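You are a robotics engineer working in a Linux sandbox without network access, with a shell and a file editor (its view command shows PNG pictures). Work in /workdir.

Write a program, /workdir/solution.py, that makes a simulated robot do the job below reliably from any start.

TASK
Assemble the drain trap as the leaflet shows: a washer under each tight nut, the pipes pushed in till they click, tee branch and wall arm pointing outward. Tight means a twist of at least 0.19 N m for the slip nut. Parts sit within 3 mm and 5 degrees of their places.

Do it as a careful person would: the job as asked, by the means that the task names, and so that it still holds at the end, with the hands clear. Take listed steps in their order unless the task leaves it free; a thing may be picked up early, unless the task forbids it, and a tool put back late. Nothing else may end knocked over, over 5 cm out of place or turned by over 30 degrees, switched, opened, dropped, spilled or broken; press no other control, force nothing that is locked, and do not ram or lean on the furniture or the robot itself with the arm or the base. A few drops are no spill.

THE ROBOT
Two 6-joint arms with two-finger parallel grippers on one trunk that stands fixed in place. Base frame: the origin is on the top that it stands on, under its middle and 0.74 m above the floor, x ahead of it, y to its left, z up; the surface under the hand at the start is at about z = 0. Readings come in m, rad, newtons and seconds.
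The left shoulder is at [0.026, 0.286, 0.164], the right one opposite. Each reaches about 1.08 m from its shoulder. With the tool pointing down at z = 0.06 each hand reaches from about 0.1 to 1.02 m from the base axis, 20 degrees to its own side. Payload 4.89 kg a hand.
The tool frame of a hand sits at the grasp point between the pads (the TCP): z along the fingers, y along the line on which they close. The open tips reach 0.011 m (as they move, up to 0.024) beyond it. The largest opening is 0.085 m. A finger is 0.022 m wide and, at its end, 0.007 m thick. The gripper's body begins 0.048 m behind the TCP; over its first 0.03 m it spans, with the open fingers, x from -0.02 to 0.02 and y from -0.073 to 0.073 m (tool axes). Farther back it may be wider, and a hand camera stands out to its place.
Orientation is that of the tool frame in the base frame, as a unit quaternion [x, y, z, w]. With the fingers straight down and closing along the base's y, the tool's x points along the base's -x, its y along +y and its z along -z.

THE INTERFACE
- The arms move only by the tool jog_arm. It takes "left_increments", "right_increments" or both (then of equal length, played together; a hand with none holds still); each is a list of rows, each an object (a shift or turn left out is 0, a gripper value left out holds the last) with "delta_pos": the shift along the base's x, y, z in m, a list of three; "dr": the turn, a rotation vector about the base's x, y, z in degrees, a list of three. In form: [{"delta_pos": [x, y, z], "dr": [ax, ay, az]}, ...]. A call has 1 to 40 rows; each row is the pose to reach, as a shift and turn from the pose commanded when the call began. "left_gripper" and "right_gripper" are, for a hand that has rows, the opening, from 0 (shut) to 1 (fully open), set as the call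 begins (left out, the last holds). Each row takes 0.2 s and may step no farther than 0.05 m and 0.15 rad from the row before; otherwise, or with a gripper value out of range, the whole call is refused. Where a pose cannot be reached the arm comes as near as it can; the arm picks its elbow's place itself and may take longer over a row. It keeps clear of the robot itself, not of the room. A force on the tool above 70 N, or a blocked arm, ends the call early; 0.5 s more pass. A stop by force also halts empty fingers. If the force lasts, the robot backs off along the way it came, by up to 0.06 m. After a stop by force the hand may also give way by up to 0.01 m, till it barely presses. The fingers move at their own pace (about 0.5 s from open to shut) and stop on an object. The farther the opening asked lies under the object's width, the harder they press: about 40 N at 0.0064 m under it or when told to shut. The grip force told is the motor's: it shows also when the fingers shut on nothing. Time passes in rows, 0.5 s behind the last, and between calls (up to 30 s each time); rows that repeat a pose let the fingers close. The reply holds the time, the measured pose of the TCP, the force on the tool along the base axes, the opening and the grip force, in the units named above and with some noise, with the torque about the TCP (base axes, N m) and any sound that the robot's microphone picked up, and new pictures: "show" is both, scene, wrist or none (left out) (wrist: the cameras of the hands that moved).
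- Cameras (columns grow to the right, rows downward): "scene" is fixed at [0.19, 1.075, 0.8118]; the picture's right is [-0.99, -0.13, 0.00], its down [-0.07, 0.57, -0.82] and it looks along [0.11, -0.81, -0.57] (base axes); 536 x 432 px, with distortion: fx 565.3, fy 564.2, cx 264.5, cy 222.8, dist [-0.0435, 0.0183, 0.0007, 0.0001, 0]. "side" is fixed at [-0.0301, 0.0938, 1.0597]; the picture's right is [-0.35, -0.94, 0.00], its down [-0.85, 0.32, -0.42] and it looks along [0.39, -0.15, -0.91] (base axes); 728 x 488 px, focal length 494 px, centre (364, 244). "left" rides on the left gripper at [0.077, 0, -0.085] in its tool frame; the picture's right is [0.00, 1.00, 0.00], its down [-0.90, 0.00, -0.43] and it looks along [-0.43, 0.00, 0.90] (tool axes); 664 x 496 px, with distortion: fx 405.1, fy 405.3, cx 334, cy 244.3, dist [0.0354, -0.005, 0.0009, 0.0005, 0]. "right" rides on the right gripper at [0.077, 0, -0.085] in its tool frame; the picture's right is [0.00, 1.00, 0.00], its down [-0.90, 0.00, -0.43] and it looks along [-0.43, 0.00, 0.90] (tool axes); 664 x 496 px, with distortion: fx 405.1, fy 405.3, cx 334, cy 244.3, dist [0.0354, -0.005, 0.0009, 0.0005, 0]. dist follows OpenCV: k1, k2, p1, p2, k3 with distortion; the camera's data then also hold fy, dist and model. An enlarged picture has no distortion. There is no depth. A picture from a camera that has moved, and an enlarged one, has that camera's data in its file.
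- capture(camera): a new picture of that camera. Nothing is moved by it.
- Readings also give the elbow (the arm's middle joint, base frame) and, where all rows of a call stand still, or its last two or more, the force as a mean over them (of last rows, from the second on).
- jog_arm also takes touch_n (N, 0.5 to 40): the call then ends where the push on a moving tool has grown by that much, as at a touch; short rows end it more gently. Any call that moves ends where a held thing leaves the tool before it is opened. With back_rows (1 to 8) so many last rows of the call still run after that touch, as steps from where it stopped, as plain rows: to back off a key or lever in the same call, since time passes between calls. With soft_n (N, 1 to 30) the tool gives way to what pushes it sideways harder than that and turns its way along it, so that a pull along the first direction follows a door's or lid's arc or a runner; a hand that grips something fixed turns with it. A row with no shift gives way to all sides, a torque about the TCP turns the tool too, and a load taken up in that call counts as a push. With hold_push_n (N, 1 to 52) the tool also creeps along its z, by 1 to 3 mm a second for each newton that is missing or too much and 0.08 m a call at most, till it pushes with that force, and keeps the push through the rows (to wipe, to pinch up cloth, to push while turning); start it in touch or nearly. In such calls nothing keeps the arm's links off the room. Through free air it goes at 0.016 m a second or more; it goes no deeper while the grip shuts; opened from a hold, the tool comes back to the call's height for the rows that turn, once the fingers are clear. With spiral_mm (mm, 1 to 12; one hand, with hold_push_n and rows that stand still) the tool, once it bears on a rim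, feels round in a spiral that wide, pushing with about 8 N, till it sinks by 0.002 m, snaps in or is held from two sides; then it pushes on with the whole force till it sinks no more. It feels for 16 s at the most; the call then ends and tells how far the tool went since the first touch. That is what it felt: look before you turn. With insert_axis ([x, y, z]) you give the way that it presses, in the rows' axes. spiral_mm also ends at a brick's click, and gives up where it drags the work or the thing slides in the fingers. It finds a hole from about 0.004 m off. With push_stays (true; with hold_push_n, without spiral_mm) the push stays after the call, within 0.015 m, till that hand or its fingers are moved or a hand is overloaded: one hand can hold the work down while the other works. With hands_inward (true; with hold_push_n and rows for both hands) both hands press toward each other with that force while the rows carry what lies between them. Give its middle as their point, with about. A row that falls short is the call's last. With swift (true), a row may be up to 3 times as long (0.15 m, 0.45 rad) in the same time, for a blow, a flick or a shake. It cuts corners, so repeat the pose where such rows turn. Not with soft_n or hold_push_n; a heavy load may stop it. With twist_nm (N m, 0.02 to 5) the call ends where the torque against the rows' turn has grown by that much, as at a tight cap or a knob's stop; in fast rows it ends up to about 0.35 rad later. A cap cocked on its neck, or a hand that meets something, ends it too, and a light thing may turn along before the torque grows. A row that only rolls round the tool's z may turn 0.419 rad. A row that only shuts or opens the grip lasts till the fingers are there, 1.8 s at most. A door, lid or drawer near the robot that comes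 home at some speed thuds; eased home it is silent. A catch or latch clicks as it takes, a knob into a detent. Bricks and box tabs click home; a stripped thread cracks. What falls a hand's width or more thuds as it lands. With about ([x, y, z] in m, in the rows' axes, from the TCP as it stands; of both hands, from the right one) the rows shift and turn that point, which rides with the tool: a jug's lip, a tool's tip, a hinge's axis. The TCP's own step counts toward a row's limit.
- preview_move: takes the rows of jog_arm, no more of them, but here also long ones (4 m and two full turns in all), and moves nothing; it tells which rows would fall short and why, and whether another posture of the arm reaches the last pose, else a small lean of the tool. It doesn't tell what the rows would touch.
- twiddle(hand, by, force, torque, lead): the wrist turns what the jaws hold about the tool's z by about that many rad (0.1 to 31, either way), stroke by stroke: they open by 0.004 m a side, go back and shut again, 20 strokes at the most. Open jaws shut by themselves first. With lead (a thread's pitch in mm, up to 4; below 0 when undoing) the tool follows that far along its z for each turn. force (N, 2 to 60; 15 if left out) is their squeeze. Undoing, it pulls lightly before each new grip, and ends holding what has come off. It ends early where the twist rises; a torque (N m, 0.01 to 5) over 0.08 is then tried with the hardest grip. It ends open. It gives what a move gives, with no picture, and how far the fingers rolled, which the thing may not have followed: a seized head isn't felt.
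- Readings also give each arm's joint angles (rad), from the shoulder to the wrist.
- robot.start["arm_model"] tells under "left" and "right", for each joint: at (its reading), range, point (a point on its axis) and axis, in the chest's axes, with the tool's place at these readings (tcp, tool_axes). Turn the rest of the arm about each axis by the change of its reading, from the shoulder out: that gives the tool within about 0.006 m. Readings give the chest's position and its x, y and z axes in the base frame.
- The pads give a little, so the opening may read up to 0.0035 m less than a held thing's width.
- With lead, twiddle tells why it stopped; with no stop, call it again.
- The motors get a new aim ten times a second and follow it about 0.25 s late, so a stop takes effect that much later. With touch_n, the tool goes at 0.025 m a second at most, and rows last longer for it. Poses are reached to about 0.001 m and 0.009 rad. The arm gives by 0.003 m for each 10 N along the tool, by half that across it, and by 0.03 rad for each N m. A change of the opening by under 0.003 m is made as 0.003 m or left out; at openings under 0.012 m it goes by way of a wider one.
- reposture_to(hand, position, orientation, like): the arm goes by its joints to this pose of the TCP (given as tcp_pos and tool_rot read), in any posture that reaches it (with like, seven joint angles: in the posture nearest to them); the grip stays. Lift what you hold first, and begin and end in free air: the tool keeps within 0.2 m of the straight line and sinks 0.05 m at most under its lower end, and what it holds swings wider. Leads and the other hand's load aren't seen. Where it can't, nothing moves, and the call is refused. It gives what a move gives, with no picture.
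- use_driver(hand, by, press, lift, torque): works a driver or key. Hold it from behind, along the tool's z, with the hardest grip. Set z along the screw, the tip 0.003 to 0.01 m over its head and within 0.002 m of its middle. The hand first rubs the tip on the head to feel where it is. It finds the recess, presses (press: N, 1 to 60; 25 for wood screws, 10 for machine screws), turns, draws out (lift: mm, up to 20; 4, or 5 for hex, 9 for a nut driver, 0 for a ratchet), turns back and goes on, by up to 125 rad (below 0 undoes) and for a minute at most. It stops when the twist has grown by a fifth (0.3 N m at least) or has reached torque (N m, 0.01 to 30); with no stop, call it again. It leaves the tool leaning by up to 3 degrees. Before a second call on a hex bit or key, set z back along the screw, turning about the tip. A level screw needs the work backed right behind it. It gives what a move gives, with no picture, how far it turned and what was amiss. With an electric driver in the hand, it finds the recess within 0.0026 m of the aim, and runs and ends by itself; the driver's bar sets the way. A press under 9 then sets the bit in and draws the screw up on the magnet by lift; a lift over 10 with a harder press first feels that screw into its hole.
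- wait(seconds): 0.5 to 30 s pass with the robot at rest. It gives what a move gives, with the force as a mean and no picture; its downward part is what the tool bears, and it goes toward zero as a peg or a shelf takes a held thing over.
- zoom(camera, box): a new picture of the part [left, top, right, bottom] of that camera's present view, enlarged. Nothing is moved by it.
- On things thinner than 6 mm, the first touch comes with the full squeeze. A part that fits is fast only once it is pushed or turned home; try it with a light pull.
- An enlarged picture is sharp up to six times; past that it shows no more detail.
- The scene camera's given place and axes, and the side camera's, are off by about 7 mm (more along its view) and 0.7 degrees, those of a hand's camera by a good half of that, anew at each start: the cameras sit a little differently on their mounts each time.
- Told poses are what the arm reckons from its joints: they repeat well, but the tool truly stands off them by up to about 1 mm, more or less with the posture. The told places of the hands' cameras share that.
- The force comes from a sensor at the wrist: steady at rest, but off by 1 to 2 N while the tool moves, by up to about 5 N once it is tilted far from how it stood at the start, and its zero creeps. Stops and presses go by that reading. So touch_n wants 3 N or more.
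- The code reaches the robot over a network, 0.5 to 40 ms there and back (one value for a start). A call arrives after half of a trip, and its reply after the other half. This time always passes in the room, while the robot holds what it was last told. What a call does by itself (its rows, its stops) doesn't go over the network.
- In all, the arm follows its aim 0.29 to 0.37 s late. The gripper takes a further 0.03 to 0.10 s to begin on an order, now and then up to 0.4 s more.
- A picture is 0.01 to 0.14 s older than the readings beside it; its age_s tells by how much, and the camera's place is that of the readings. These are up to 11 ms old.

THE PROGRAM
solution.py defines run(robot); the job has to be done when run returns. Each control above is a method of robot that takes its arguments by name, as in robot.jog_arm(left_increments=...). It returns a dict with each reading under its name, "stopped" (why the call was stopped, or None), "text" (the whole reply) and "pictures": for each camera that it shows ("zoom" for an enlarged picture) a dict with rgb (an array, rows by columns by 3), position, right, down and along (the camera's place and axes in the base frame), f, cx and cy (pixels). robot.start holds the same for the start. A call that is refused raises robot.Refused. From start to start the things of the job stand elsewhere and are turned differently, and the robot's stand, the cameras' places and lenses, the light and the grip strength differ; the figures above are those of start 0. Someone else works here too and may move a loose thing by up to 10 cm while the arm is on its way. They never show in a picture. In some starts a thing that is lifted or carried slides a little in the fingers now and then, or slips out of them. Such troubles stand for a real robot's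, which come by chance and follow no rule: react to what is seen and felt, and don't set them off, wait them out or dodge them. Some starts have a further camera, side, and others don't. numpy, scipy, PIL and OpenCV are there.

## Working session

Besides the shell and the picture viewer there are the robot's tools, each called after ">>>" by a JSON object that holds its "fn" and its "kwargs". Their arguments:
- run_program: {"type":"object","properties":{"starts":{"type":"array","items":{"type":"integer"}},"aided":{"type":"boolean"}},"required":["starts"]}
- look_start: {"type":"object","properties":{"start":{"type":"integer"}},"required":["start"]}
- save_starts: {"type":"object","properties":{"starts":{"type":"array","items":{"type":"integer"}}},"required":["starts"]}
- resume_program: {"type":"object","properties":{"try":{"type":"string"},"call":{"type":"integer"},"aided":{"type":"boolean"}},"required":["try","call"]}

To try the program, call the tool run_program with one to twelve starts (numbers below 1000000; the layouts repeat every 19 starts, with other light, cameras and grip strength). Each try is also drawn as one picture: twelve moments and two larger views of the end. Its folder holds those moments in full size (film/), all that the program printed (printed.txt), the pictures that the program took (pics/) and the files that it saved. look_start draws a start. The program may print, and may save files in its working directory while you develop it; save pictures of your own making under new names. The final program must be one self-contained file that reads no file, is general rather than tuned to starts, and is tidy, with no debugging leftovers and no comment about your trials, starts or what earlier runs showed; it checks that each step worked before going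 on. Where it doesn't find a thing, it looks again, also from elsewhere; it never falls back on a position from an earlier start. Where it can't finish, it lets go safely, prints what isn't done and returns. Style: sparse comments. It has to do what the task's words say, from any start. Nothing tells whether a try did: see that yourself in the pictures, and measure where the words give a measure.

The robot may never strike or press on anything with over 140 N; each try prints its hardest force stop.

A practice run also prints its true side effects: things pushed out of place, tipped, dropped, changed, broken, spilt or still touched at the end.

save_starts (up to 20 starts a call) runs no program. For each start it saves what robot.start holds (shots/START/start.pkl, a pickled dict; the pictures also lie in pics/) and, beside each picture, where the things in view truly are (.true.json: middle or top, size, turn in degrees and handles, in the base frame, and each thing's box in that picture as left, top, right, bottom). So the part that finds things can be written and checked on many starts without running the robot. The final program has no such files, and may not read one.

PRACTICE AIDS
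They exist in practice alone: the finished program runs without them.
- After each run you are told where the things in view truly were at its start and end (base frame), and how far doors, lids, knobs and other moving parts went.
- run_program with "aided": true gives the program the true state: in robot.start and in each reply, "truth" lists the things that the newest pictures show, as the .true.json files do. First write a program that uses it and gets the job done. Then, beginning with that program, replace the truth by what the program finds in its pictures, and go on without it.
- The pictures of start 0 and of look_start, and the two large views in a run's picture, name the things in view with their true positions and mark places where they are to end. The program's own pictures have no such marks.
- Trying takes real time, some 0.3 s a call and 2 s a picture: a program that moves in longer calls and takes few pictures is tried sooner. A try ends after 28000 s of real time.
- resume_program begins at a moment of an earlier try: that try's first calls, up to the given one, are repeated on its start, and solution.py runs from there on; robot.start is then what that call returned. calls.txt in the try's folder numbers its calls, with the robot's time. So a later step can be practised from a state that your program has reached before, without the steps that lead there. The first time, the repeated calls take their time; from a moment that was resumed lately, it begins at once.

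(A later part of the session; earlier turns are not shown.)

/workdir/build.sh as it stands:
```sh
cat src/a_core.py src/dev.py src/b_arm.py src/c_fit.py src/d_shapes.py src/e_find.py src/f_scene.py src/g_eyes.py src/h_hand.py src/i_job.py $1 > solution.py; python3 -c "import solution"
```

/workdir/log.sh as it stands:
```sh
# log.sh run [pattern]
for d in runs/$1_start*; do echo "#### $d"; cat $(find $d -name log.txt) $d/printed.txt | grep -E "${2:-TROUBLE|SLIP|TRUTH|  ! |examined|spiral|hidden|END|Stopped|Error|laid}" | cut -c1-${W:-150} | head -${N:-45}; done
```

View /workdir/runs/043_start14/film.png

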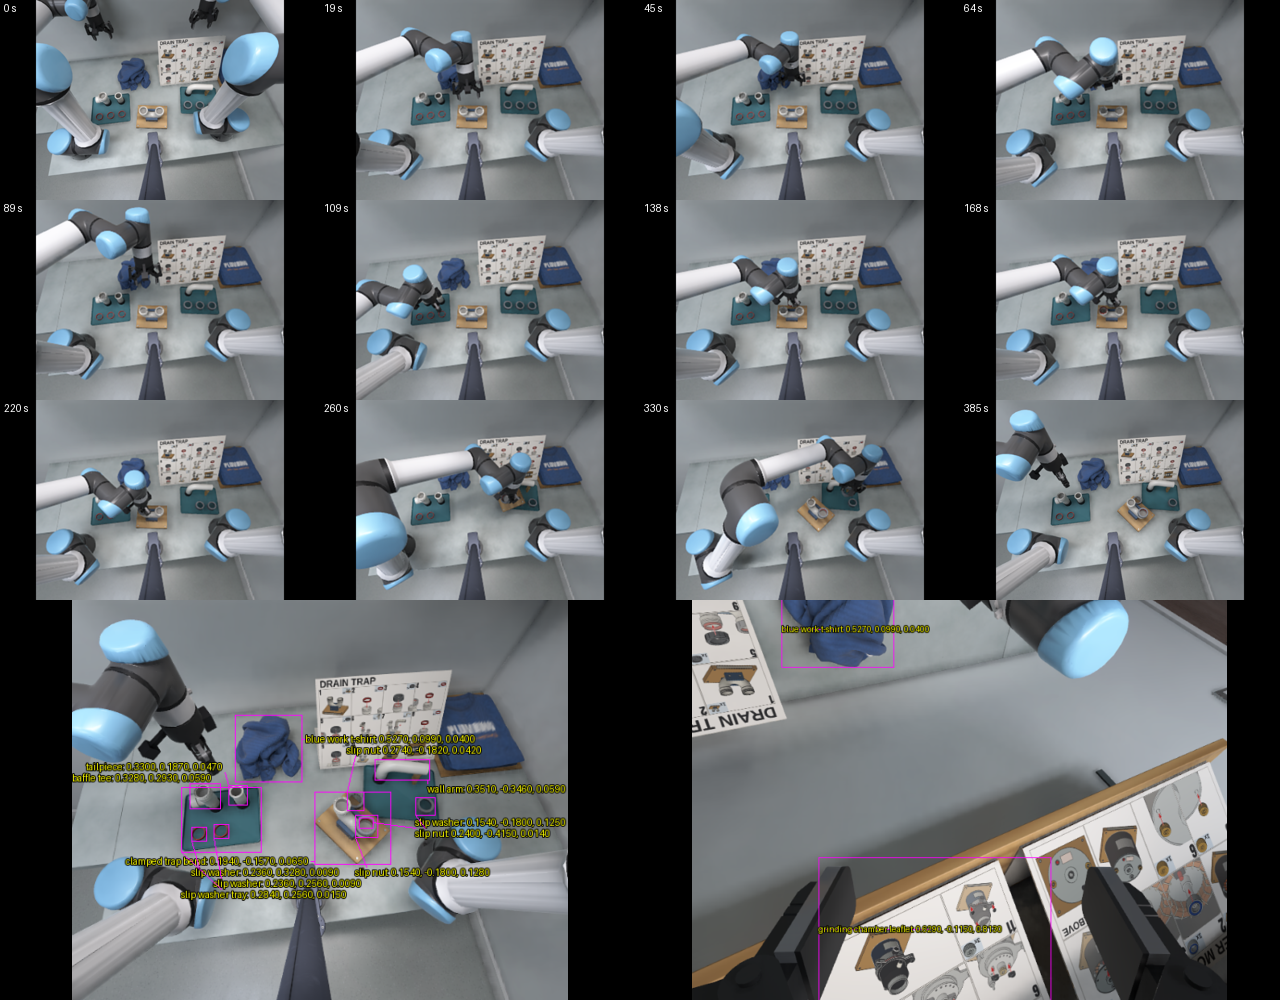

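```bash
cd /workdir && cat src/b_arm.py; awk '$0 ~ /twiddle/' runs/043_start14/calls.txt | cut -c1-400; grep -n "" runs/043_start14/calls.txt | sed -n '120,160p' | cut -c1-260
```

```text
class Trouble(Exception):
    """A step did not work out; it may be tried again."""


class Missing(Trouble):
    def __init__(self, kind, hint=None):
        super().__init__(f'the {kind.name} is not to be found')
        self.kind, self.hint = kind, hint


class Shifted(Trouble):
    def __init__(self):
        super().__init__('the trap is not where it was')


class Posture:
    """How an arm stands at a tool pose: the places of its joints, the wrist's roll (degrees) and the stretch."""

    def __init__(self, arm, pose):
        z, shoulder = pose.R[:, 2], arm.shoulder
        self.wrist = wrist = pose.p - 0.242 * z
        azimuth = bearing(wrist - shoulder) + arm.side * np.degrees(np.arcsin(min(0.134 / flat(wrist - shoulder), 1)))
        across = heading(azimuth + 90)
        link = unit(np.cross(z, across))
        self.roll = pose.yaw - azimuth
        self.roll += wrap(np.degrees(np.arctan2(-link @ pose.R[:, 1], -link @ pose.R[:, 0])) - self.roll)
        self.offset = arm.side * 0.134 * across
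        self.end = wrist - 0.1 * link + self.offset
        self.stretch = norm(self.end - shoulder)
        along = (self.end - shoulder) / self.stretch
        c = np.clip((0.425 ** 2 + self.stretch ** 2 - 0.392 ** 2) / (2 * 0.425 * self.stretch), -1, 1)
        self.elbow = shoulder + 0.425 * (c * along + np.sqrt(1 - c * c) * np.cross(along, across))
        self.shoulder = shoulder

    def forearm(self):
        return np.vstack([np.linspace(self.end, self.elbow, 8), (self.end + self.wrist) / 2])

    def upper_arm(self):
        return np.vstack([np.linspace(self.shoulder * [1, 1, 0], self.shoulder, 5),
                          self.shoulder - np.outer([0.4, 0.8, 1.2], self.offset),
                          np.linspace(self.shoulder, self.elbow, 9) - self.offset])


class Arm:
    def __init__(self, robot, name):
        self.robot, self.name = robot, name
        self.side = 1.0 if name == 'left' else -1.0
        self.mount, self.clicks = np.zeros(6), 0
        self.lens = robot.start['pictures'][name]
        self.shoulder = np.add(robot.start['arm_model'][name]['point'][0], robot.start['chest position'])
        self.read(robot.start)
        self.resume()

    def read(self, reply):
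        n = self.name
        joints = reply[n + '_joint angles']
        self.pose = Pose.of(reply[n + '_tcp_pos'], Rot.from_quat(reply[n + '_tool_rot']).as_matrix(),
                            self.side * np.degrees(joints[6] - joints[0]))
        self.force = np.array(reply.get(n + '_mean force', reply[n + '_wrist_force']))
        self.torque = np.array(reply[n + '_torque'])
        self.width = reply[n + '_grip_width']
        self.stopped = reply.get('stopped')
        self.clicks += 'snap' in str(reply.get('heard'))
        self.reply = reply  #DEV
        if reply.get('heard') or self.stopped and 'as was asked' not in self.stopped and 'twist at' not in self.stopped: note('  ! t%.0f' % reply['clock'], reply.get('heard'), '|', (self.stopped or '')[:130], show(self.pose))  #DEV

    def resume(self):
        """Rows count from the commanded pose, which after a stop is known only by the readings."""
        self.aim, self.readings = self.pose, 1

    def rows(self, poses):
        rows, last = [], np.zeros(3)
        for pose in poses:
            turn = Rot.from_matrix(pose.R @ self.aim.R.T).as_rotvec(degrees=True)
            if norm(turn - last) > 180:
                turn -= 360 * unit(turn)
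            rows.append({'delta_pos': (pose.p - self.aim.p).tolist(), 'dr': turn.tolist()})
            last = turn
        return {self.name + '_increments': rows}

    def call(self, control, **arguments):
        try:
            return getattr(self.robot, control)(**arguments)
        except self.robot.Refused as refusal:
            raise Trouble(f'the robot refused a call: {refusal}')

    def jog(self, poses, opening=None, **options):
        if opening is not None:
            options[self.name + '_gripper'] = float(np.clip(opening / FULL_OPEN, 0, 1))
        self.read(self.call('jog_arm', **self.rows(poses), **options))
        self.aim = poses[-1]
        if norm(self.pose.p - self.aim.p) > 0.025 or self.pose.turn_to(self.aim) > 0.15:
            self.stopped = self.stopped or 'out of reach'
        if self.stopped or 'hold_push_n' in options:
            self.resume()

    def twiddle(self, by, lead):
        self.read(self.call('twiddle', hand=self.name, by=by, force=15, torque=0.3, lead=lead))
        self.resume()
        note(' twiddle', show(self.pose), self.reply.get('fingers rolled'), self.reply.get('strokes'))  #DEV
        return 'twist' in str(self.stopped)

    def steps(self, way, step, turn):
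        poses, last = [], self.aim
        for pose in way:
            n = int(np.ceil(max(norm(pose.p - last.p) / step, last.turn_to(pose) / turn, 1e-3)))
            poses += [last.toward(pose, (i + 1) / n) for i in range(n)]
            last = pose
        return poses

    def move(self, *way, step=0.03, turn=0.13, opening=None, **options):
        poses = self.steps(way, step, turn) + [way[-1]] * 2
        n = 40 if self.aim.turn_to(way[-1]) < 2.6 else 20
        for i in range(0, len(poses), n):
            self.jog(poses[i:i + n], opening, **options)
            if self.stopped:
                return False
        return True

    def go(self, *way, **options):
        """Moves through free air to the end of the way."""
        for _ in range(3):
            if not self.move(*way, **options):
                raise Trouble('the arm was stopped on its way')
            off = norm(self.pose.p - self.aim.p)
            if off < 1.5 * MM and self.pose.turn_to(self.aim) < 0.02:
                self.readings = min(self.readings + 1, 5)
                self.aim = self.aim.toward(self.pose, 1 / self.readings)
                return
            self.resume()
            way = way[-1:]
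        if off > 3 * MM:
            raise Trouble('the arm fell short of its goal')

    def shift(self, d, **options):
        return self.move(self.aim.moved(d), **options)

    def grip(self, opening):
        self.jog([self.aim] * 5, opening)

    def can(self, *way):
        text = self.call('preview_move', **self.rows(self.steps(way, 1.0, 1.5)))['text']
        self.why = text  #DEV
        return 'fall short' not in text

    def shot(self, data):
        return Picture(data, self.mount, Fingers(self.pose, self.width))

    def picture(self):
        return self.shot(self.call('capture', camera=self.name)['pictures'][self.name])

    def zoom(self, centre, radius):
        R = self.pose.R @ CAM_AXES
        view = self.shot(dict(self.lens, position=self.pose.world(CAM_AT), right=R[:, 0], down=R[:, 1], along=R[:, 2]))
        half = np.clip(radius * view.scale(centre), view.h / 12, view.h / 2) * np.array([view.w / view.h, 1.0])
        uv = np.clip(view.project(centre), half, [view.w, view.h] - half)
        box = [int(round(v)) for v in (*(uv - half), *(uv + half))]
        return self.shot(self.call('zoom', camera=self.name, box=box)['pictures']['zoom'])
160 208.3 s twiddle
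120:120 141.3 s jog_arm
121:121 143.8 s jog_arm
122:122 145.6 s jog_arm
123:123 147.2 s jog_arm
124:124 147.2 s zoom
125:125 147.7 s preview_move
126:126 151.4 s jog_arm
127:127 151.4 s zoom
128:128 152.7 s jog_arm
129:129 158.9 s jog_arm
130:130 158.9 s zoom
131:131 160.8 s jog_arm
132:132 162.9 s jog_arm
133:133 162.9 s preview_move
134:134 165.1 s jog_arm
135:135 165.2 s preview_move
136:136 168.2 s jog_arm
137:137 168.2 s zoom
138:138 168.3 s zoom
139:139 170.0 s jog_arm
140:140 170.0 s zoom
141:141 171.3 s jog_arm
142:142 174.4 s jog_arm
143:143 175.8 s jog_arm
144:144 177.7 s jog_arm
145:145 179.5 s jog_arm
146:146 179.5 s zoom
147:147 179.6 s preview_move
148:148 181.5 s jog_arm
149:149 181.5 s zoom
150:150 182.8 s jog_arm
151:151 186.1 s jog_arm
152:152 187.7 s jog_arm
153:153 189.5 s jog_arm
154:154 189.6 s zoom
155:155 189.6 s preview_move
156:156 191.3 s jog_arm
157:157 191.3 s zoom
158:158 192.6 s jog_arm
159:159 195.8 s jog_arm
160:160 208.3 s twiddle
```

```bash
cd /workdir && cat src/h_hand.py
```

```text
def holding(held, part, near_yaw):
    """The tool pose at which a part that sits in the hand like held stands like part."""
    R = part.R @ held.R.T
    return Pose.of(part.p - R @ held.p, R, near_yaw)


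class Grip:
    """How a part sits in the hand. A makeshift grip only serves to lay the part down anew."""

    def __init__(self, held, width, play, sideways, makeshift):
        self.held, self.width, self.play, self.sideways, self.makeshift = held, width, play, sideways, makeshift
        self.on_top = not (sideways or makeshift)

    def on(self, part, near_yaw=0.0):
        return holding(self.held, part, near_yaw)


def grip_round(kind, offset, pitch=0):
    """The hand is turned round the part's axis by offset and pitched against it (degrees).
    Past 45 degrees it takes the part from the side, past 90 from below."""
    sideways, inverted = 45 < abs(pitch) <= 90, abs(pitch) > 90
    width, bite = np.array((kind.side if sideways else kind.top)[:2]) * MM
    c, s = np.cos(np.radians(pitch)), abs(np.sin(np.radians(pitch)))
    crossing = vec(-7 * MM * np.sign(pitch) * c, 0, tip_reach(width) - 10 * MM * s * s)
    bite += 6.5 * MM * min(s, 0.28)
    depth = bite - (11 - 7 * abs(c) + 10 * s * abs(c)) * s * MM
    pose = Pose.pitched(-(kind.length - depth if inverted else depth) * UP, offset, pitch)
    held = Thing(kind.free, np.zeros(3)).within(pose.moved(-pose.R @ crossing))
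    return Grip(held, width, min(bite / 3, 4 * MM), sideways, inverted or sideways and not kind.is_pipe)


def layings(held):
    """The hand's best pitches for laying the held part down, each after its cost: a pipe flat, and a ring either
    so that it settles upright or squarely on its edge."""
    def cost(pitch):
        part = held.on(Pose.pitched(np.zeros(3), 0, pitch)).righted()
        if part.kind.is_pipe:
            return abs(pitch) / 60 + 300 * (part.middle[2] - part.bottom)
        return abs(pitch) / 60 + (max(part.tilt - 20, 0) / 8 if part.tilt < ON_EDGE else 8 + (part.tilt - 90) ** 2 / 10)

    best = min(range(-60, 61, 2) if held.kind.is_pipe else range(-48, 67, 2), key=cost)
    return [(cost(pitch), pitch) for pitch in best * np.array([1, 0.8, 0.6])[:1 + 2 * (abs(best) > 30)]]


def makeshift_grips(part):
    """Grips across any straight stretch of a pipe that keep the hand clear of the rest of it, with their costs."""
    for x, z, slope, width in part.kind.stretches:
        along, width = part.R @ ry(slope)[:, 2], width * MM
        balls = np.vstack([hand_balls(width + 2 * MM), hand_balls(part.kind.opening)])
        yaws = bearing(along) + np.arange(0, 360, 180 if flat(along) > 0.15 else 30)
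        for yaw, pitch, roll in product(yaws, (-36, -18, 0, 18, 36), (0, -16, 16) if flat(along) > 0.7 else [0]):
            pose = Pose(part.world(vec(x, 0, z) * MM), yaw, rz(yaw)[:2, :2] @ (roll, pitch))
            pose = pose.moved(((6 if roll else 10) * MM - tip_reach(width)) * pose.R[:, 2])
            way = pose.world(balls[:, :3]) + np.arange(0, 0.1, 0.015)[:, None, None] * UP
            if np.all(part.distances(way) > balls[:, 3]):
                held = part.within(pose)
                cost = 16 + 15 * (part.tilt < 15) + abs(roll) / 4 + 60 * flat(pose.p - part.middle)
                yield Grip(held, width, 4 * MM, False, True), cost + layings(held)[0][0]


def grips_for(part):
    """The grips that suit a part as it lies, with their costs."""
    kind, pitches = part.kind, []
    if part.tilt < 70:
        pitches += [(pitch, kind.top, abs(pitch) / (8 if pitch > 0 else 4)) for pitch in kind.pitches]
    if kind.is_pipe and part.tilt < 140:
        pitches += [(pitch, kind.side, cost + 15 * (part.tilt < 30))
                    for pitch, cost in ((55, 8), (65, 7), (75, 9), (90, 13))]
    if not kind.is_pipe and part.tilt > 30:
        pitches += [(pitch, kind.side, 8 + layings(grip_round(kind, 0, pitch).held)[0][0])
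                    for pitch in (55, 70, 90, 110, 125, 140, 148, 156, -55, -70, -90, -105, -116, -124, -132)]
    grips = [(grip_round(kind, offset, pitch), cost + extra)
             for pitch, way, cost in pitches for offset, extra in way[2]]
    return grips + list(makeshift_grips(Thing(kind.fallen, part.p, part.R)))


class Hand:
    """Takes, carries and sets down parts."""

    def __init__(self, eyes):
        self.eyes, self.scene, self.arm = eyes, eyes.scene, eyes.arm
        self.kind, self.grip, self.gripped, self.shoves = WASHER, None, 0.0, 0

    def snags(self, part, pose):
        """The cost of what the close views of a fallen part show where the fingertips would come down."""
        x, y = np.mgrid[-13:14:2, 0:11:2].reshape(2, -1) * MM
        opening = part.kind.opening
        tips = [pose.world(np.column_stack([x, sign * (opening / 2 + y), 0 * x + tip_reach(opening)]))
                for sign in (1, -1)]
        return 30 * sum(roughness(part.pics[0], points, part) for points in tips)

    def ways_to_take(self, part, end=None, detour=20):
        """A grip with which the wrist cannot bring the part to its end costs detour more."""
        scene, kind, fallen = self.scene, part.kind, part.shape is part.kind.fallen
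        columns, at_end = scene.columns(part.p), scene.columns(end and end.p)
        for grip, cost in grips_for(part):
            pose = grip.on(part)
            if norm(pose.lean) > 66 or fingertips(pose, grip.width)[:, 2].min() < part.bottom + 2 * MM:
                continue
            cost += (norm(pose.lean) / 25) ** 2 + 20 * pose.R[2, 1] ** 2 + (self.snags(part, pose) if fallen else 0)
            for pose in pose.spun():
                extra = abs(pose.yaw + 60) / 200 + scene.cost(pose, kind.opening, columns)
                if extra < np.inf and end and kind.keyed and grip.on_top:
                    lasts = grip.on(end).spun() if detour < np.inf else [grip.on(end, pose.yaw)]
                    extra += min([scene.cost(last, kind.width, at_end) for last in lasts] + [detour])
                if extra < np.inf:
                    yield cost + extra, [scene.lifted(pose), pose], part, grip

    def close_on(self, ways, kind):
        """Closes the fingers on the part that is easiest to take, and returns it as listed."""
        scene, arm, self.kind = self.scene, self.arm, kind
        _, (_, pose), listed, grip = scene.reach(ways, kind.opening)
        fallen = listed.shape is kind.fallen

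        def sight(part, span, turn, least):
            measure = self.eyes.measure_loose if turn > 3 else self.eyes.measure
            seen = measure(part, span, turn * np.array([fallen, fallen, fallen or kind.keyed]))
            note('take', kind.name, show(arm.pose), 'part', show(seen))  #DEV
            if seen.share < least * seen.in_view:
                if listed in scene.loose:
                    scene.loose.remove(listed)
                raise Missing(kind, listed)
            part = seen if seen.share > 0.45 else part
            return part, grip.on(part, pose.yaw)

        part, pose = sight(listed, (8, 8, 3), 3 if fallen else 6, 0.35 if fallen else 0.5)
        arm.go(pose.at(arm.aim.p[2]))
        if not arm.move(pose, step=0.005, touch_n=6):
            short = arm.pose.p[2] - pose.p[2]
            note(' short', short * 1e3, arm.force, arm.torque.tolist())  #DEV
            if short > grip.play:
                scene.balked += list(fingertips(pose, kind.opening))
                arm.go(scene.lifted(arm.aim), step=0.01)
                sight(part, (3, 3, 3), 2, 0.45)
                raise Trouble(f'the fingers cannot get round the {kind.name}')
            arm.shift(0.7 * MM * UP)
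        elif norm(arm.pose.p - arm.aim.p) > 2.5 * MM:
            scene.balked.append(Posture(arm, arm.aim).wrist)
            raise Trouble(f'the {kind.name} is out of reach')
        part, pose = sight(part, (4, 4, 1), 1 if fallen else 2, 0.25)
        if flat(pose.p - arm.pose.p) > 0.9 * MM:
            arm.move(pose.at(arm.aim.p[2]), step=0.001, touch_n=6)
        arm.grip(grip.width - 0.012)
        note(' closed', show(arm.pose), arm.width * 1e3, arm.force, arm.reply['left_gripper_force'])  #DEV
        if abs(arm.width - grip.width) > 4 * MM:
            arm.grip(kind.opening)
            scene.balked += list(fingertips(pose, kind.opening))
            raise Trouble(f'the fingers have missed the {kind.name}')
        listed.p, listed.R = part.p, part.R
        scene.held = Thing(kind.free if grip.on_top else kind.fallen, part.p, part.R).within(arm.pose)
        scene.held.p[1] = grip.held.p[1]
        self.grip, self.gripped = grip, arm.width
        return listed

    def pick(self, kind, parts, end=None):
        ways = [way for part in parts for way in self.ways_to_take(part, end)]
        if not kind.is_pipe and min([way[0] for way in ways], default=np.inf) > 30 * (1 + self.shoves):
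            self.shoves += 1
            hint = self.dislodge(parts[0])
            self.scene.loose.remove(parts[0])
            raise Missing(kind, hint)
        self.scene.loose.remove(self.close_on(ways, kind))
        self.arm.go(self.arm.aim.moved(0.035 * UP), step=0.008)
        self.scene.climb()
        if self.grip.makeshift:
            raise Missing(kind, self.lay_down())
        if self.grip.sideways:
            self.eyes.measure_held(10)

    def has_part(self):
        return bool(self.scene.held) and self.arm.width > self.gripped - 8 * MM

    def vacant(self, kinds):
        """The places on the trays that parts of these kinds have left."""
        return [home for home in self.scene.homes if home.kind in kinds
                and all(part is not home and flat(part.middle - home.p) > 0.055 for part in self.scene.loose)]

    def lay_down(self):
        """Lays the held part down, to be taken anew, and returns it as it should lie."""
        scene, arm, held = self.scene, self.arm, self.scene.held
        columns, options = scene.columns(), []
        places = [(home.p[:2], 0) for home in self.vacant((NUT, WASHER))]
        places += [((x, y), 3) for x in (0.2, 0.28, 0.36) for y in np.arange(-0.2, 0.45, 0.06)]
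        for (first, pitch), (place, second), yaw in product(layings(held), places, range(-270, 180, 20)):
            pose = Pose.pitched(np.zeros(3), yaw, pitch)
            part = held.on(pose).righted()
            on_edge = not part.kind.is_pipe and part.tilt >= ON_EDGE
            foot = vec(*place + 0.02 * on_edge * part.axis[:2], TRAY_FLOOR)
            pose = pose.moved(foot - vec(*part.middle[:2], part.bottom))
            cost = first + second + scene.cost(pose, arm.width, columns, 0.025) + flat(pose.p - arm.aim.p)
            if cost < np.inf:
                way = [scene.lifted(pose), pose, self.drawn_back(pose), scene.lifted(self.drawn_back(pose))]
                if on_edge:
                    way += [Pose(vec(*place + d * part.axis[:2], 0.075), yaw) for d in (0.063, 0)]
                    cost += sum(scene.cost(stroke, 0, columns) for stroke in way[-2:])
                options.append((cost + scene.crowding(pose.moved(0.08 * UP)), way))
        pose = scene.reach(options)[1][1]
        if arm.move(pose.moved(0.02 * UP), step=0.005, touch_n=5):
            arm.move(pose.moved(-0.008 * UP), step=0.002, touch_n=3)
        part = held.on(arm.pose).righted()
        note(' laid', show(arm.pose), show(part), arm.stopped)  #DEV
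        arm.shift(0.4 * MM * UP)
        self.let_go()
        if not part.kind.is_pipe and part.tilt >= ON_EDGE:
            with suppress(Trouble):
                return self.topple(part, [-1])
        return part

    def shove(self, ring, strokes, axis):
        """Draws the closed fingers, held about along the axis, through the best of the (cost, start, end) strokes."""
        scene, arm, options = self.scene, self.arm, []
        columns = scene.columns(ring.p)
        for (cost, *points), yaw, pitch in product(strokes, range(-360, 181, 90), (0, 15, -15, 30, -30, 42, 55)):
            pose = Pose.pitched(np.zeros(3), wrap(bearing(points[1] - points[0])) + yaw, pitch)
            start, end = (pose.moved(point - tip_reach(0) * pose.R[:, 2]) for point in points)
            cost += 12 * norm(np.cross(axis, pose.R[:, 2])) + yaw % 180 / 45 + scene.cost(start, 0, columns, under=True)
            if cost < np.inf:
                over = start.moved(0.022 * UP)
                before, after = (pose.moved(-0.08 * pose.R[:, 2]) for pose in (over, end))
                cost += sum(scene.cost(pose, 0, columns, under=True) for pose in (over, end))
                cost += sum(scene.cost(pose, 0, columns) for pose in (before, after))
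                options.append((cost, [scene.lifted(before), before, over, start, end, after], points))
        _, (_, before, over, start, end, after), points = scene.reach(options, 0.0)
        arm.go(before, step=0.02)
        arm.move(over, start, step=0.004, touch_n=4)
        if arm.pose.p[2] > start.p[2] + 0.008:
            scene.balked.append(Posture(arm, start).wrist)
            note(' blocked', show(start), show(arm.pose))  #DEV
            arm.go(arm.aim.at(max(arm.aim.p[2], over.p[2])), before, step=0.01)
            raise Trouble(f'the fingers cannot get at the {ring.kind.name}')
        arm.shift(MM * UP)
        arm.move(end.at(arm.aim.p[2]), step=0.004, touch_n=5)
        note(' shoved', show(start), show(arm.pose), arm.stopped)  #DEV
        arm.move(arm.aim.moved(0.01 * UP), arm.aim.moved(after.p - end.p), step=0.01)
        scene.climb()
        return points

    def topple(self, ring, signs=(-1, 1)):
        """Tips over a ring that stands on its edge, best toward its lower end, and returns it as it should lie."""
        top, way = vec(*ring.middle[:2], ring.bottom + 0.8 * ring.kind.width), unit(ring.axis * [1, 1, 0])
        run_up = 0.033 + ring.kind.length / 2
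        strokes = [(5 * (sign > 0), top - sign * run_up * way, top + sign * 0.022 * way) for sign in signs]
        start, end = self.shove(ring, strokes, UP)
        return Thing(ring.shape, vec(*(ring.middle + 0.03 * unit(end - start))[:2], ring.bottom + ring.kind.length))

    def dislodge(self, ring):
        """Moves a ring that lies where the fingers cannot get round it, and returns it as it should lie."""
        if ON_EDGE < ring.tilt < 180 - ON_EDGE:
            return self.topple(ring)
        hole, columns = ring.middle - 0.2 * ring.kind.length * UP, self.scene.columns(ring.p)
        strokes = []
        for way in (0.065 * heading(yaw) for yaw in range(0, 360, 20)):
            poses = [Pose(ring.p + way + 0.01 * UP, yaw) for yaw in range(-150, 1, 30)]
            cramped = sum(self.scene.cost(pose, FULL_OPEN, columns, 0.03) > 3 for pose in poses)
            strokes.append((3 * cramped, hole, hole + way))
        start, end = self.shove(ring, strokes, ring.axis)
        return Thing(ring.shape, ring.p + 0.85 * (end - start), ring.R)

    def bring(self, end, yaws, aside):
        """Brings the held part upright over its end, or that far aside of it, at the best of the (yaw, cost) pairs."""
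        scene, width, options = self.scene, self.arm.width, []
        columns, at_end = scene.columns(), scene.columns(end)
        for yaw, extra in yaws or [(yaw, 0) for yaw in range(0, 360, 20)]:
            for pose in holding(scene.held, Thing(None, end, rz(yaw)), 0).spun():
                cost = extra + scene.cost(pose, width, at_end) + abs(pose.yaw + 60) / 100
                if cost == np.inf:
                    continue
                first = scene.lifted(pose.moved(aside * heading(pose.yaw)))
                way = [first, pose.at(max(first.p[2], scene.lifted(pose).p[2])), pose]
                cost += scene.cost(first, width, columns)
                with scene.supposing(scene.held.on(pose)):
                    way += [self.drawn_back(pose), scene.lifted(self.drawn_back(pose))]
                    cost += max(scene.cost(after, self.kind.opening, at_end) for after in way[-2:])
                options.append((cost, way, yaw))
        return scene.reach(options)[2]

    def lower(self, end, yaw, travel, ground):
        """Lowers the held part by travel to its end, feeling for the opening if it lands on a rim, but not so far that
        the fingertips would come below ground. Returns how much of that way is left."""
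        scene, arm = self.scene, self.arm

        def above(height):
            return holding(scene.held, Thing(None, end + height * UP, rz(yaw)), arm.aim.yaw)

        def gap():
            if not self.has_part():
                raise Missing(scene.held.kind)
            note('  gap', (arm.pose.p - above(0).p) * 1e3, arm.force, bool(arm.stopped))  #DEV
            return arm.pose.p[2] - above(0).p[2]

        arm.go(above(0).at(max(arm.aim.p[2], above(travel + 0.014).p[2])), above(travel + 0.014))
        self.eyes.measure_held(3)
        corners = above(0).world([(x, 0, tip_reach(arm.width)) for x in (-0.011, 0.011)])
        short = max(ground - corners[:, 2].min(), -0.005)
        if short > travel / 2:
            arm.move(above(short + 0.5 * MM), step=0.002, touch_n=3)
            return max(gap() - short - MM, 0)
        arm.go(above(travel + 0.003))
        for touch in (3, 5):
            touched = not arm.move(above(travel - 0.006), step=0.001, touch_n=touch)
            on_rim = touched and gap() > travel - min(0.004, travel / 2)
            if not on_rim:
                break
        if on_rim:
            arm.jog([arm.aim] * 3, hold_push_n=8, spiral_mm=3 + self.grip.sideways, insert_axis=[0, 0, -1])
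            arm.move(above(0).moved(arm.pose.p - above(0).p), turn=0.02)
            note('  spiral', arm.reply['text'][-160:].replace('\n', ' | '))  #DEV
        elif not arm.stopped or gap() > 0.004:
            touched = not arm.move(above(short if self.kind.is_pipe else -0.004), step=0.002, touch_n=5)
            if not touched and (short < -0.004 or not self.kind.is_pipe):
                gap()
                raise Shifted()
        return gap()

    def set_in(self, seat, yaws=None):
        """Sets the held part into its seat and keeps hold of it; returns where it is to end, and its yaw."""
        scene, kind = self.scene, self.scene.held.kind
        mouth = Thing(kind.mouth, scene.trap.world(seat.p))
        yaw = self.bring(mouth.p + kind.rest * UP, yaws, 0 if self.grip.sideways else 0.058)
        if not self.grip.sideways:
            held = [scene.held.on(self.arm.pose)]
            seen = self.eyes.measure(mouth, (8, 8, 1), others=held)
            note(' seat', show(self.arm.pose), show(seen), 'change', (seen.p - mouth.p) * 1e3)  #DEV
            if seen.share < 0.45:
                if kind is NUT and locate(seen.pics, Thing(SOCKET, mouth.p), held, (8, 8, 1)).share > 0.7:
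                    scene.fitted.remove(scene.part_at(seat, WASHER))
                    raise Missing(WASHER)
                raise Shifted()
            mouth = seen
        axis = scene.held.axis
        if not self.eyes.measure_held(10) or axis @ scene.held.axis < np.cos(np.radians(12)):
            raise Trouble(f'the {kind.name} is askew in the fingers')
        end = mouth.p + kind.rest * UP
        gap = self.lower(end, yaw, kind.travel, mouth.p[2] + {WASHER: 0, NUT: -0.02}.get(kind, NUT_TIGHT + MM))
        if gap > kind.travel - min(0.008, kind.travel / 2):
            raise Trouble(f'the {kind.name} does not go in')
        return end, yaw

    def drawn_back(self, pose):
        return pose.moved(-(0.05 if pose.sideways else self.kind.top[1] * MM + 0.02) * pose.R[:, 2])

    def let_go(self):
        scene, arm = self.scene, self.arm
        arm.resume()
        arm.grip(max(self.kind.opening, arm.width))
        scene.held = None
        if not arm.move(self.drawn_back(arm.aim), step=0.01):
            scene.climb()

    def put_down(self, home=None):
        """Sets the held part down at this place on a tray, else at the nearest free one of its kind."""
        scene, kind = self.scene, self.scene.held.kind
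        if not self.grip.on_top:
            return self.eyes.search(kind, self.lay_down())
        home = home or min(self.vacant([kind]), key=lambda home: flat(home.p - self.arm.aim.p), default=None)
        if not home:
            raise Trouble(f'there is no room for the {kind.name}')
        end = vec(*home.p[:2], TRAY_FLOOR + kind.length)
        yaw = self.bring(end, [(home.yaw, 0)] * int(kind.keyed), 0.0)
        self.eyes.measure_held(10)
        if not kind.is_pipe:
            lowest = holding(scene.held, Thing(None, end - 0.005 * UP, rz(yaw)), self.arm.aim.yaw)
            self.arm.move(lowest, step=0.004, touch_n=3)
        elif self.lower(end, yaw, 0.027, HOLDER_TOP + MM) > 0.012:
            raise Trouble(f'the {kind.name} cannot be set down')
        scene.loose.append(Thing(kind.shape, end, rz(yaw)))
        self.let_go()
```

```bash
cd /workdir && N=200 W=170 bash log.sh 042 'FAULT twiddle| twiddle|not tighten|closed|placed' | grep -A4 -B2 "twiddle \[" | head -70; grep -n "" runs/043_start14/calls.txt | sed -n '160,185p' | cut -c1-260; cat gen.py; cat src/dev.py
```

```text
FAULT twiddle
 placed [201.2  36.8 132.9] y0.0 t0.3 s0.87 off [ 0.1 -0.3  5.9]
 twiddle [201.7  36.5 139.4] y-60.1 l[-0.1  0.1] -0.122 2
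TROUBLE t213 the slip nut does not tighten
 closed [201.3  37.7 139.6] y-60.1 l[ 0. -0.] 56.0 [1.5 0.1 1.8] 39.8
 placed [199.4  38.4 133.1] y0.0 t0.1 s0.88 off [-0.1 -0.   0.4]
 twiddle [199.1  39.7 136.4] y-168.2 l[0.3 0.1] 7.994 4
 twiddle [198.7  40.  135.3] y-72.5 l[0.5 0.3] 4.067 4
 placed [198.5  39.2 126.7] y0.0 t0.2 s0.86 off [-0.8  0.8 -0.2]
 closed [232.8 257.2  30.6] y-30.5 l[4.1 6.8] 44.0 [-0.7  0.2  1.2] 39.9
 placed [186.2 -51.8 124.1] y-20.0 t0.5 s0.93 off [-0.4 -0.4 -0.6]
 closed [ 231.8 -327.4   29.2] y-60.0 l[-0.   0.2] 56.0 [0.  0.  0.7] 40.0
--
FAULT twiddle
 placed [219.8 -19.2 133.4] y0.0 t0.5 s0.81 off [ 0.1 -0.2  5.5]
 twiddle [218.9 -19.2 140. ] y-60.2 l[-0.1 -0.2] -0.122 2
TROUBLE t216 the slip nut does not tighten
 closed [218.9 -19.  140.1] y-60.3 l[-0.3  0.4] 55.599999999999994 [-2.1 -1.1  1.4] 29.7
 placed [218.7 -16.6 133.6] y0.0 t0.0 s0.84 off [-0.2 -0.3 -0.2]
 twiddle [217.6 -16.5 135.7] y-168.2 l[-0.4  0.2] 7.994 4
 twiddle [217.7 -15.8 134.4] y-68.7 l[-0.3 -0.2] 4.259 4
 placed [218.4 -15.3 127.8] y-0.0 t0.1 s0.84 off [-0.8  1.3  0. ]
 closed [228.7 260.6  31. ] y-29.9 l[4. 7.] 44.5 [0.2 0.3 0.5] 29.6
 placed [307.1 -37.7 124.5] y-40.0 t0.9 s0.91 off [ 0.3  0.3 -0.6]
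 closed [ 229.  -300.9   29.6] y-59.9 l[0.1 0.1] 55.599999999999994 [-0.1 -0.1  1. ] 29.6
 placed [307.6 -38.6 133.7] y0.0 t0.2 s0.81 off [ 0.8 -0.8  0.1]
 twiddle [306.9 -38.8 136.4] y-168.5 l[ 0.2 -0.1] 7.994 4
 twiddle [306.6 -38.7 135.1] y-70.7 l[ 0.4 -0.2] 4.084 4
 placed [307.7 -38.  127.7] y0.0 t0.2 s0.85 off [ 0.3  0.6 -0.1]
 closed [324.3 277.4 115.1] y-45.0 l[-0.  -0.1] 48.4 [ 0.1 -0.2  1.4] 29.7
 placed [218.  -15.1 205.3] y165.9 t0.2 s0.86 off [-0.4  0.   1. ]
 closed [ 335.1 -249.    81.4] y-101.2 l[0.2 0.1] 38.0 [0.4 0.2 1.2] 30.0
--
FAULT twiddle
 placed [252.8  -1.4 132.8] y0.0 t0.6 s0.83 off [-0.1 -0.   5.6]
 twiddle [252.6  -1.7 139. ] y-52.3 l[ 0.  -0.3] -0.209 2
TROUBLE t216 the slip nut does not tighten
 closed [252.2  -0.8 139.7] y-59.7 l[-0.2  0.1] 55.599999999999994 [-1.7 -1.   0.7] 31.6
 placed [252.7  -0.3 133.2] y0.0 t0.1 s0.86 off [ 0.3 -0.5 -0.2]
 twiddle [252.7  -0.2 135.7] y-168.5 l[-0.   0.2] 7.994 4
 twiddle [252.3   0.1 135.3] y-16.4 l[-0.2 -0.6] 4.538 4
 placed [252.6   1.  127. ] y0.0 t0.2 s0.84 off [-0.3  1.6 -0.2]
 closed [226.4 258.5  31.3] y-30.0 l[4. 7.] 43.5 [-0.  -0.4  0.8] 32.1
 placed [183.4 -59.6 124.1] y-40.0 t0.6 s0.91 off [ 0.5 -0.3 -0.4]
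 closed [ 247.4 -396.7   29.1] y-60.0 l[-0.3  0. ] 56.800000000000004 [-0.1  0.1  0.7] 31.5
 placed [183.  -59.9 133.1] y0.0 t0.2 s0.85 off [ 0.1 -0.2  0.2]
 twiddle [181.8 -60.1 136.1] y-168.5 l[-0.3 -0.4] 7.994 4
 twiddle [181.8 -59.9 135.1] y-80.2 l[-0.2 -0.7] 4.381 4
 placed [181.9 -58.7 127.3] y0.0 t0.2 s0.86 off [-1.3  1.1  0.1]
 closed [318.2 291.5 114.6] y-35.5 l[-0.  -0.1] 48.4 [0.5 0.  1.3] 31.8
 placed [252.    1.5 204.7] y40.9 t0.1 s0.85 off [0.1 0.6 0.8]
 closed [ 352.3 -253.9   80. ] y-94.1 l[0.2 0.2] 37.900000000000006 [ 0.6 -0.1  1.1] 32.0
160:160 208.3 s twiddle
161:161 209.9 s jog_arm
162:162 211.8 s jog_arm
163:163 211.8 s preview_move
164:164 213.0 s jog_arm
165:165 213.2 s preview_move
166:166 214.8 s jog_arm
167:167 214.8 s zoom
168:168 216.2 s jog_arm
169:169 218.6 s jog_arm
170:170 218.6 s zoom
171:171 220.5 s jog_arm
172:172 222.5 s jog_arm
173:173 223.8 s jog_arm
174:174 225.0 s jog_arm
175:175 225.0 s preview_move
176:176 226.3 s jog_arm
177:177 226.3 s preview_move
178:178 228.4 s jog_arm
179:179 229.6 s jog_arm
180:180 230.8 s jog_arm
181:181 230.9 s zoom
182:182 231.0 s preview_move
183:183 232.2 s jog_arm
184:184 232.5 s preview_move
185:185 234.9 s jog_arm
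"""gen.py RUN NSTEPS_DONE 'extra code' -> x7.py : state rebuilt from the log"""
import sys, re, ast
run, done, extra = sys.argv[1], int(sys.argv[2]), sys.argv[3]
log = open(f'runs/{run}/log.txt').read().splitlines()
num = lambda s: [float(v) for v in re.findall(r'-?\d+\.?\d*', s)]
cal = num(next(l for l in log if l.startswith('calibrated')))
trap = num(next(l for l in log if l.startswith('trap ')))
homes = [(m.group(1), num(m.group(2))[:4]) for l in log if (m := re.match(r'   ([a-z ]+) (\[.*)', l))]
model = re.search(r'^MODEL0 = .*', open('jbase.py').read(), re.M).group(0)
open('x7.py', 'w').write(f'''

{model}
def setup(robot):
    st = robot.start
    st.setdefault('arm_model', MODEL0); st.setdefault('pictures', {{}})
    for n in ('left', 'right'):
        if n not in st['pictures']: st['pictures'][n] = robot.capture(camera=n)['pictures'][n]
    job = Job(robot); scene = job.scene
    job.arm.mount[:] = np.append(np.array({cal[:3]}) * MM, np.radians({cal[3:6]}))
    scene.trap = Thing(BARE_TRAP, np.array({trap[:3]}) * MM, rz({trap[3]}))
    K = {{k.name: k for k in KINDS}}
    scene.homes = [Thing(K[n].shape, np.array(v[:3]) * MM, rz(v[3])) for n, v in {homes}]
    return job
def run(robot):
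    job = setup(robot); scene = job.scene
    a, b, top = Seat(-46, 0, 180), Seat(46, 0, 0), Seat(-46, 86, 0)
    plan = [(WASHER, a), (NUT, a), (WASHER, b), (NUT, b), (TEE, a), (WALL_ARM, b), (WASHER, top), (NUT, top), (TAILPIECE, top)]
    for kind, seat in plan[:{done}]:
        part = Thing(kind.seated, seat.p + (NUT_TIGHT if kind is NUT else kind.rest) * UP, rz(seat.outward)); part.fast = True
        scene.fitted.append(part)
    def at(*xy): return [h for h in scene.homes if any(flat(h.p[:2] - np.array(p) * MM) < 0.03 for p in xy)]
    try:
        {extra}
    except Exception:
        import traceback; print(traceback.format_exc())
    job.withdraw()
''')
import time  #DEV
np.set_printoptions(suppress=True, linewidth=200, precision=1)  #DEV
def note(*a): print(*a, file=open('log.txt', 'a'), flush=True)  #DEV
def show(t): return '%s y%.1f ' % (t.p * 1e3, t.yaw) + ('l%s' % t.lean if hasattr(t, 'lean') else 't%.1f s%.2f' % (t.tilt, getattr(t, 'share', 0)))  #DEV
```

```bash
cd /workdir && cat src/f_scene.py
```

```text
HAND_BODY = [(0, 0, -90, 38), (0, 0, -125, 42), (0, 0, -160, 45), (0, 0, -200, 45), (0, 0, -242, 55),
             (77, 0, -97, 28), (50, 0, -118, 25)]


def hand_balls(opening):
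    """The hand as balls (x, y, z, radius) in the tool frame."""
    tip, y = tip_reach(opening) / MM, opening / 2 / MM
    balls = list(HAND_BODY)
    for s in (1, -1):
        balls += [(x, s * (y + 4), tip - z, 4.5) for x in (-7, 0, 7) for z in (4.5, 13)]
        balls += [(0, s * (y + 11), tip - 29, 12), (0, s * (y + 15), tip - 55, 16), (0, s * (46 + 0.24 * y), -66, 19)]
    return np.array(balls) * MM


def fingertips(pose, opening):
    return pose.world([(0, sign * (opening / 2 + 4 * MM), tip_reach(opening)) for sign in (1, -1)])


def base_gap(pose):
    """How much room the hand has to spare beside the other arm's base."""
    balls = np.array([(0, 0, -20, 149), (0, 0, -100, 142), (0, 0, -180, 145), (0, 0, -242, 118),
                      (77, 0, -111, 101), (0, 70, -50, 120), (0, -70, -50, 120)]) * MM
    d = pose.world(balls[:, :3]) - OTHER_BASE
    return np.min(np.hypot(np.hypot(d[:, 0], d[:, 1]), np.maximum(d[:, 2], 0)) - balls[:, 3])


def clutter_height(x):
    """Beyond the work, the bench holds other people's things."""
    return np.clip((x - 0.37) * 1.6, 0, 0.28)


class Scene:
    """What stands on the bench and what the hand holds, and the ways that keep the hand clear of it."""

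    def __init__(self, arm):
        self.arm = arm
        self.trap = None
        self.loose, self.fitted, self.homes = [], [], []
        self.held = None
        self.balked = []

    def assembly(self):
        return [part.on(self.trap) for part in self.fitted]

    def listed(self, kind):
        return [part for part in self.loose + self.assembly() if part.kind is kind]

    @contextmanager
    def supposing(self, part):
        """The scene as it would be with an empty hand and this part in it."""
        held, self.held = self.held, None
        self.loose.append(part)
        try:
            yield
        finally:
            self.loose.remove(part)
            self.held = held

    def part_at(self, seat, kind):
        end = seat.p + kind.rest * UP
        return next((part for part in self.fitted if part.kind is kind and norm(part.p - end) < 0.02), None)

    def columns(self, but=None):
        """Everything in the way as upright columns (x, y, radius, top, bottom), except for what stands at one place."""
        if not self.trap:
            return np.zeros((1, 5))
        low = np.array([(x, 0, 0.037, 0.062, 0) for x in (-0.025, 0, 0.025)]
                       + [(x, y, 0.028, BOARD_TOP, 0) for x in np.linspace(-0.07, 0.07, 5) for y in (-0.05, 0, 0.05)])
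        low[:, :2] = self.trap.p[:2] + low[:, :2] @ self.trap.R[:2, :2].T
        groups = [(p, [(*p[:2], 0.026, TRAP_TOP, 0)]) for p in self.trap.world([[-0.046, 0, 0], [0.046, 0, 0]])]
        for home in self.homes:
            cup = (*home.p[:2], 0.024, HOLDER_TOP, 0)
            wedge = (*home.world([0.108, 0, 0])[:2], 0.02, home.p[2] - 0.015, 0)
            if home.kind.is_pipe and not (self.held and but is not None and flat(home.p - but) < 0.012):
                low = np.vstack([low, cup, wedge] if home.kind is WALL_ARM else [low, cup])
        for part in self.loose + self.assembly():
            middles, radii, rises = part.slices()
            bottoms = (middles[:, 2] - rises) * (part.kind.slices[:, 0] > 0)
            groups.append((part.p, np.column_stack([middles[:, :2], radii, middles[:, 2] + rises, bottoms])))
        return np.vstack([low] + [rows for p, rows in groups if but is None or flat(p - but) > 0.012])

    def bodies(self, pose, opening):
        """The hand and its load as rounded discs: middles, radii of the discs, roundings."""
        balls = hand_balls(opening)
        rows = np.column_stack([pose.world(balls[:, :3]), np.zeros(len(balls)), balls[:, 3]])
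        if self.held:
            middles, radii, rises = self.held.on(pose).slices()
            rows = np.vstack([rows, np.column_stack([middles, radii - rises, rises])])
        return rows[:, :3], rows[:, 3], rows[:, 4]

    def cost(self, pose, opening, columns, room=12 * MM, under=False):
        """How awkward a pose is among these columns, or also under them; infinite if it is out of reach or touches."""
        posture = Posture(self.arm, pose)
        wrist, end, elbow, roll, stretch = posture.wrist, posture.end, posture.elbow, posture.roll, posture.stretch
        if abs(roll) > MAX_ROLL or not 0.15 < stretch < 0.805:
            return np.inf
        p, disc, round_ = self.bodies(pose, opening)
        p = np.vstack([posture.forearm(), p])
        disc, round_ = np.append(np.zeros(9), disc), np.append(np.full(9, 0.06), round_)
        columns = np.vstack([columns, MAST])
        beside = norm(p[:, None, :2] - columns[:, :2], axis=2) - columns[:, 2] - disc[:, None]
        above = np.maximum(p[:, 2:] - columns[:, 3], under * (columns[:, 4] - p[:, 2:]))
        gap = (np.hypot(np.maximum(beside, 0), np.maximum(above, 0)) - round_[:, None]).min()
        gap = min(gap, np.min((p[:, 2] - round_)[:9 + len(HAND_BODY)]) - TRAY_RIM)
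        if gap < 1.5 * MM:
            return np.inf
        clutter = np.max(clutter_height(p[:, 0] + disc + 0.7 * round_) - (p[:, 2] - round_))
        shelf = max(min(joint[0] + 0.06 - SHELF_X, joint[2] + 0.06 - SHELF_Z) for joint in (wrist, end, elbow))
        excess = np.array([(room - gap) / (0.4 * room), clutter / 0.015, shelf / 0.01, (0.005 - base_gap(pose)) / 0.003,
                           (abs(roll) - 130) / 30, (0.18 - stretch) / 0.02, (stretch - 0.76) / 0.02])
        ends = np.vstack([wrist, fingertips(pose, opening)])
        balked = sum(12 * np.exp(-np.sum((ends - at) ** 2, 1).min() / 0.017 ** 2) for at in self.balked)
        return np.sum(np.maximum(excess, 0) ** 2) + balked + self.crowding(pose)

    def crowding(self, pose):
        """How awkwardly near the held part comes to the arm's own shoulder, which the robot does not see to."""
        if not self.held:
            return 0.0
        middles, radii, _ = self.held.on(pose).slices()
        gap = np.min(norm(middles - Posture(self.arm, pose).upper_arm()[:, None], axis=2) - radii) - 0.07
        return max((0.02 - gap) / 0.005, 0) ** 2

    def safe_height(self, pose, opening, margin=0.022):
        p, disc, round_ = self.bodies(pose, opening)
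        columns = self.columns()
        near = norm(p[:, None, :2] - columns[:, :2], axis=2) < columns[:, 2] + (disc + round_ + margin)[:, None]
        floor = np.maximum(np.max(near * columns[:, 3], 1), TRAP_TOP) + margin
        floor = np.maximum(floor, clutter_height(p[:, 0] + disc + round_))
        return pose.p[2] + np.max(floor - (p[:, 2] - round_))

    def lifted(self, pose):
        return pose.at(max(pose.p[2], self.safe_height(pose, self.arm.width)))

    def climb(self):
        """Lifts the hand over everything, on a slant where the robot's own body is in the way."""
        arm, start, columns = self.arm, self.arm.aim, self.columns()

        def awkwardness(top):
            costs = [min(self.cost(start.toward(top, t), arm.width, columns), 500) for t in np.linspace(0.1, 1, 8)]
            return np.mean(costs) + 20 * flat(top.p - start.p) + start.turn_to(top)

        top = self.lifted(start)
        if any(self.crowding(start.toward(top, t)) for t in np.linspace(0, 1, 6)) or not arm.can(top):
            tops = [self.lifted(Pose(start.p + out * heading(yaw), start.yaw, share * start.lean))
                    for out in (0.03, 0.08, 0.15) for yaw in range(-90, 91, 30) for share in (1, 0.5)]
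            top = next((top for top in sorted(tops, key=awkwardness) if arm.can(top)), top)
        arm.go(top, step=0.02)

    def routes(self, goal):
        """Ways up, across and down to the goal, the best first."""
        start, ways = self.arm.aim, []
        ts = np.linspace(0, 1, int(np.clip(max(flat(goal.p - start.p) / 0.03, start.turn_to(goal) / 0.25) + 2, 2, 24)))
        for bow in (0.0, 0.07, 0.13):
            way = [start.toward(goal, t).moved(vec(bow * np.sin(np.pi * t), 0, 0)) for t in ts]
            z = np.array([self.lifted(pose).p[2] for pose in way])
            z = np.maximum.reduce([z, np.append(z[1:], 0), np.append(0, z[:-1])])
            z = np.minimum(np.maximum.accumulate(z), np.maximum.accumulate(z[::-1])[::-1])
            ways.append([pose.at(height) for pose, height in zip(way, z)] + [goal])
        return sorted(ways, key=lambda way: int(max(map(self.crowding, way))))

    def reach(self, options, opening=None):
        """Of the (cost, poses) options, takes the best whose poses can all be reached, and goes to its first pose."""
        options = [option for option in options if option[0] < np.inf]
        costs = np.array([option[0] for option in options])
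        wrists = np.array([Posture(self.arm, option[1][-1]).wrist for option in options])
        for _ in range(min(len(options), 30)):
            i = int(costs.argmin())
            poses = options[i][1]
            for way in self.routes(poses[0]):
                if self.arm.can(*way, *poses[1:]):
                    self.arm.go(*way, opening=opening)
                    return options[i]
            note('  no', show(poses[-1]), 'cost %.1f' % costs[i], self.arm.why[:150].replace('\n', ' '))  #DEV
            costs += 2 * np.exp(-np.sum((wrists - wrists[i]) ** 2, 1) / 0.03 ** 2)
            costs[i] = np.inf
        raise Trouble('the place is out of reach')

    def look(self, target, distance, pitch=25, yaws=None, spread=0.3):
        """Brings the hand's camera to bear on the target, from the first of the yaws if it can."""
        arm, columns, options = self.arm, self.columns(), []
        yaws = arm.aim.yaw + np.array([0, -30, 30, -60, 60, -100, 100, -140, 140, -180, 180]) if yaws is None else yaws
        for i, yaw in enumerate(yaws):
            for change in (0, -10, 10, -25):
                poses = [looking_at(target, yaw, distance + more, pitch + change) for more in np.arange(0, 0.25, 0.02)]
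                for pose in [pose for pose in poses if self.safe_height(pose, arm.width) <= pose.p[2]][:1]:
                    cost = spread * i + abs(change) / 10 + norm(pose.p - poses[0].p) / 0.06
                    options.append((cost + self.cost(pose, arm.width, columns), [pose]))
        options = [option for option in options if option[0] < 25]
        if options or distance > 0.35:
            self.reach(options)
        else:
            self.look(target, distance + 0.08, pitch, yaws, spread)
```

```bash
cd /workdir && python3 gen.py 043_start14 1 'arm = job.arm; print(show(arm.pose), arm.force, arm.width)
        for i in range(12):
            arm.shift(1.5*MM*UP, step=0.001); print(show(arm.pose), arm.force, arm.torque.round(2).tolist(), arm.width, arm.stopped)
        return' && bash build.sh x7.py
```

```text
(no output)
```

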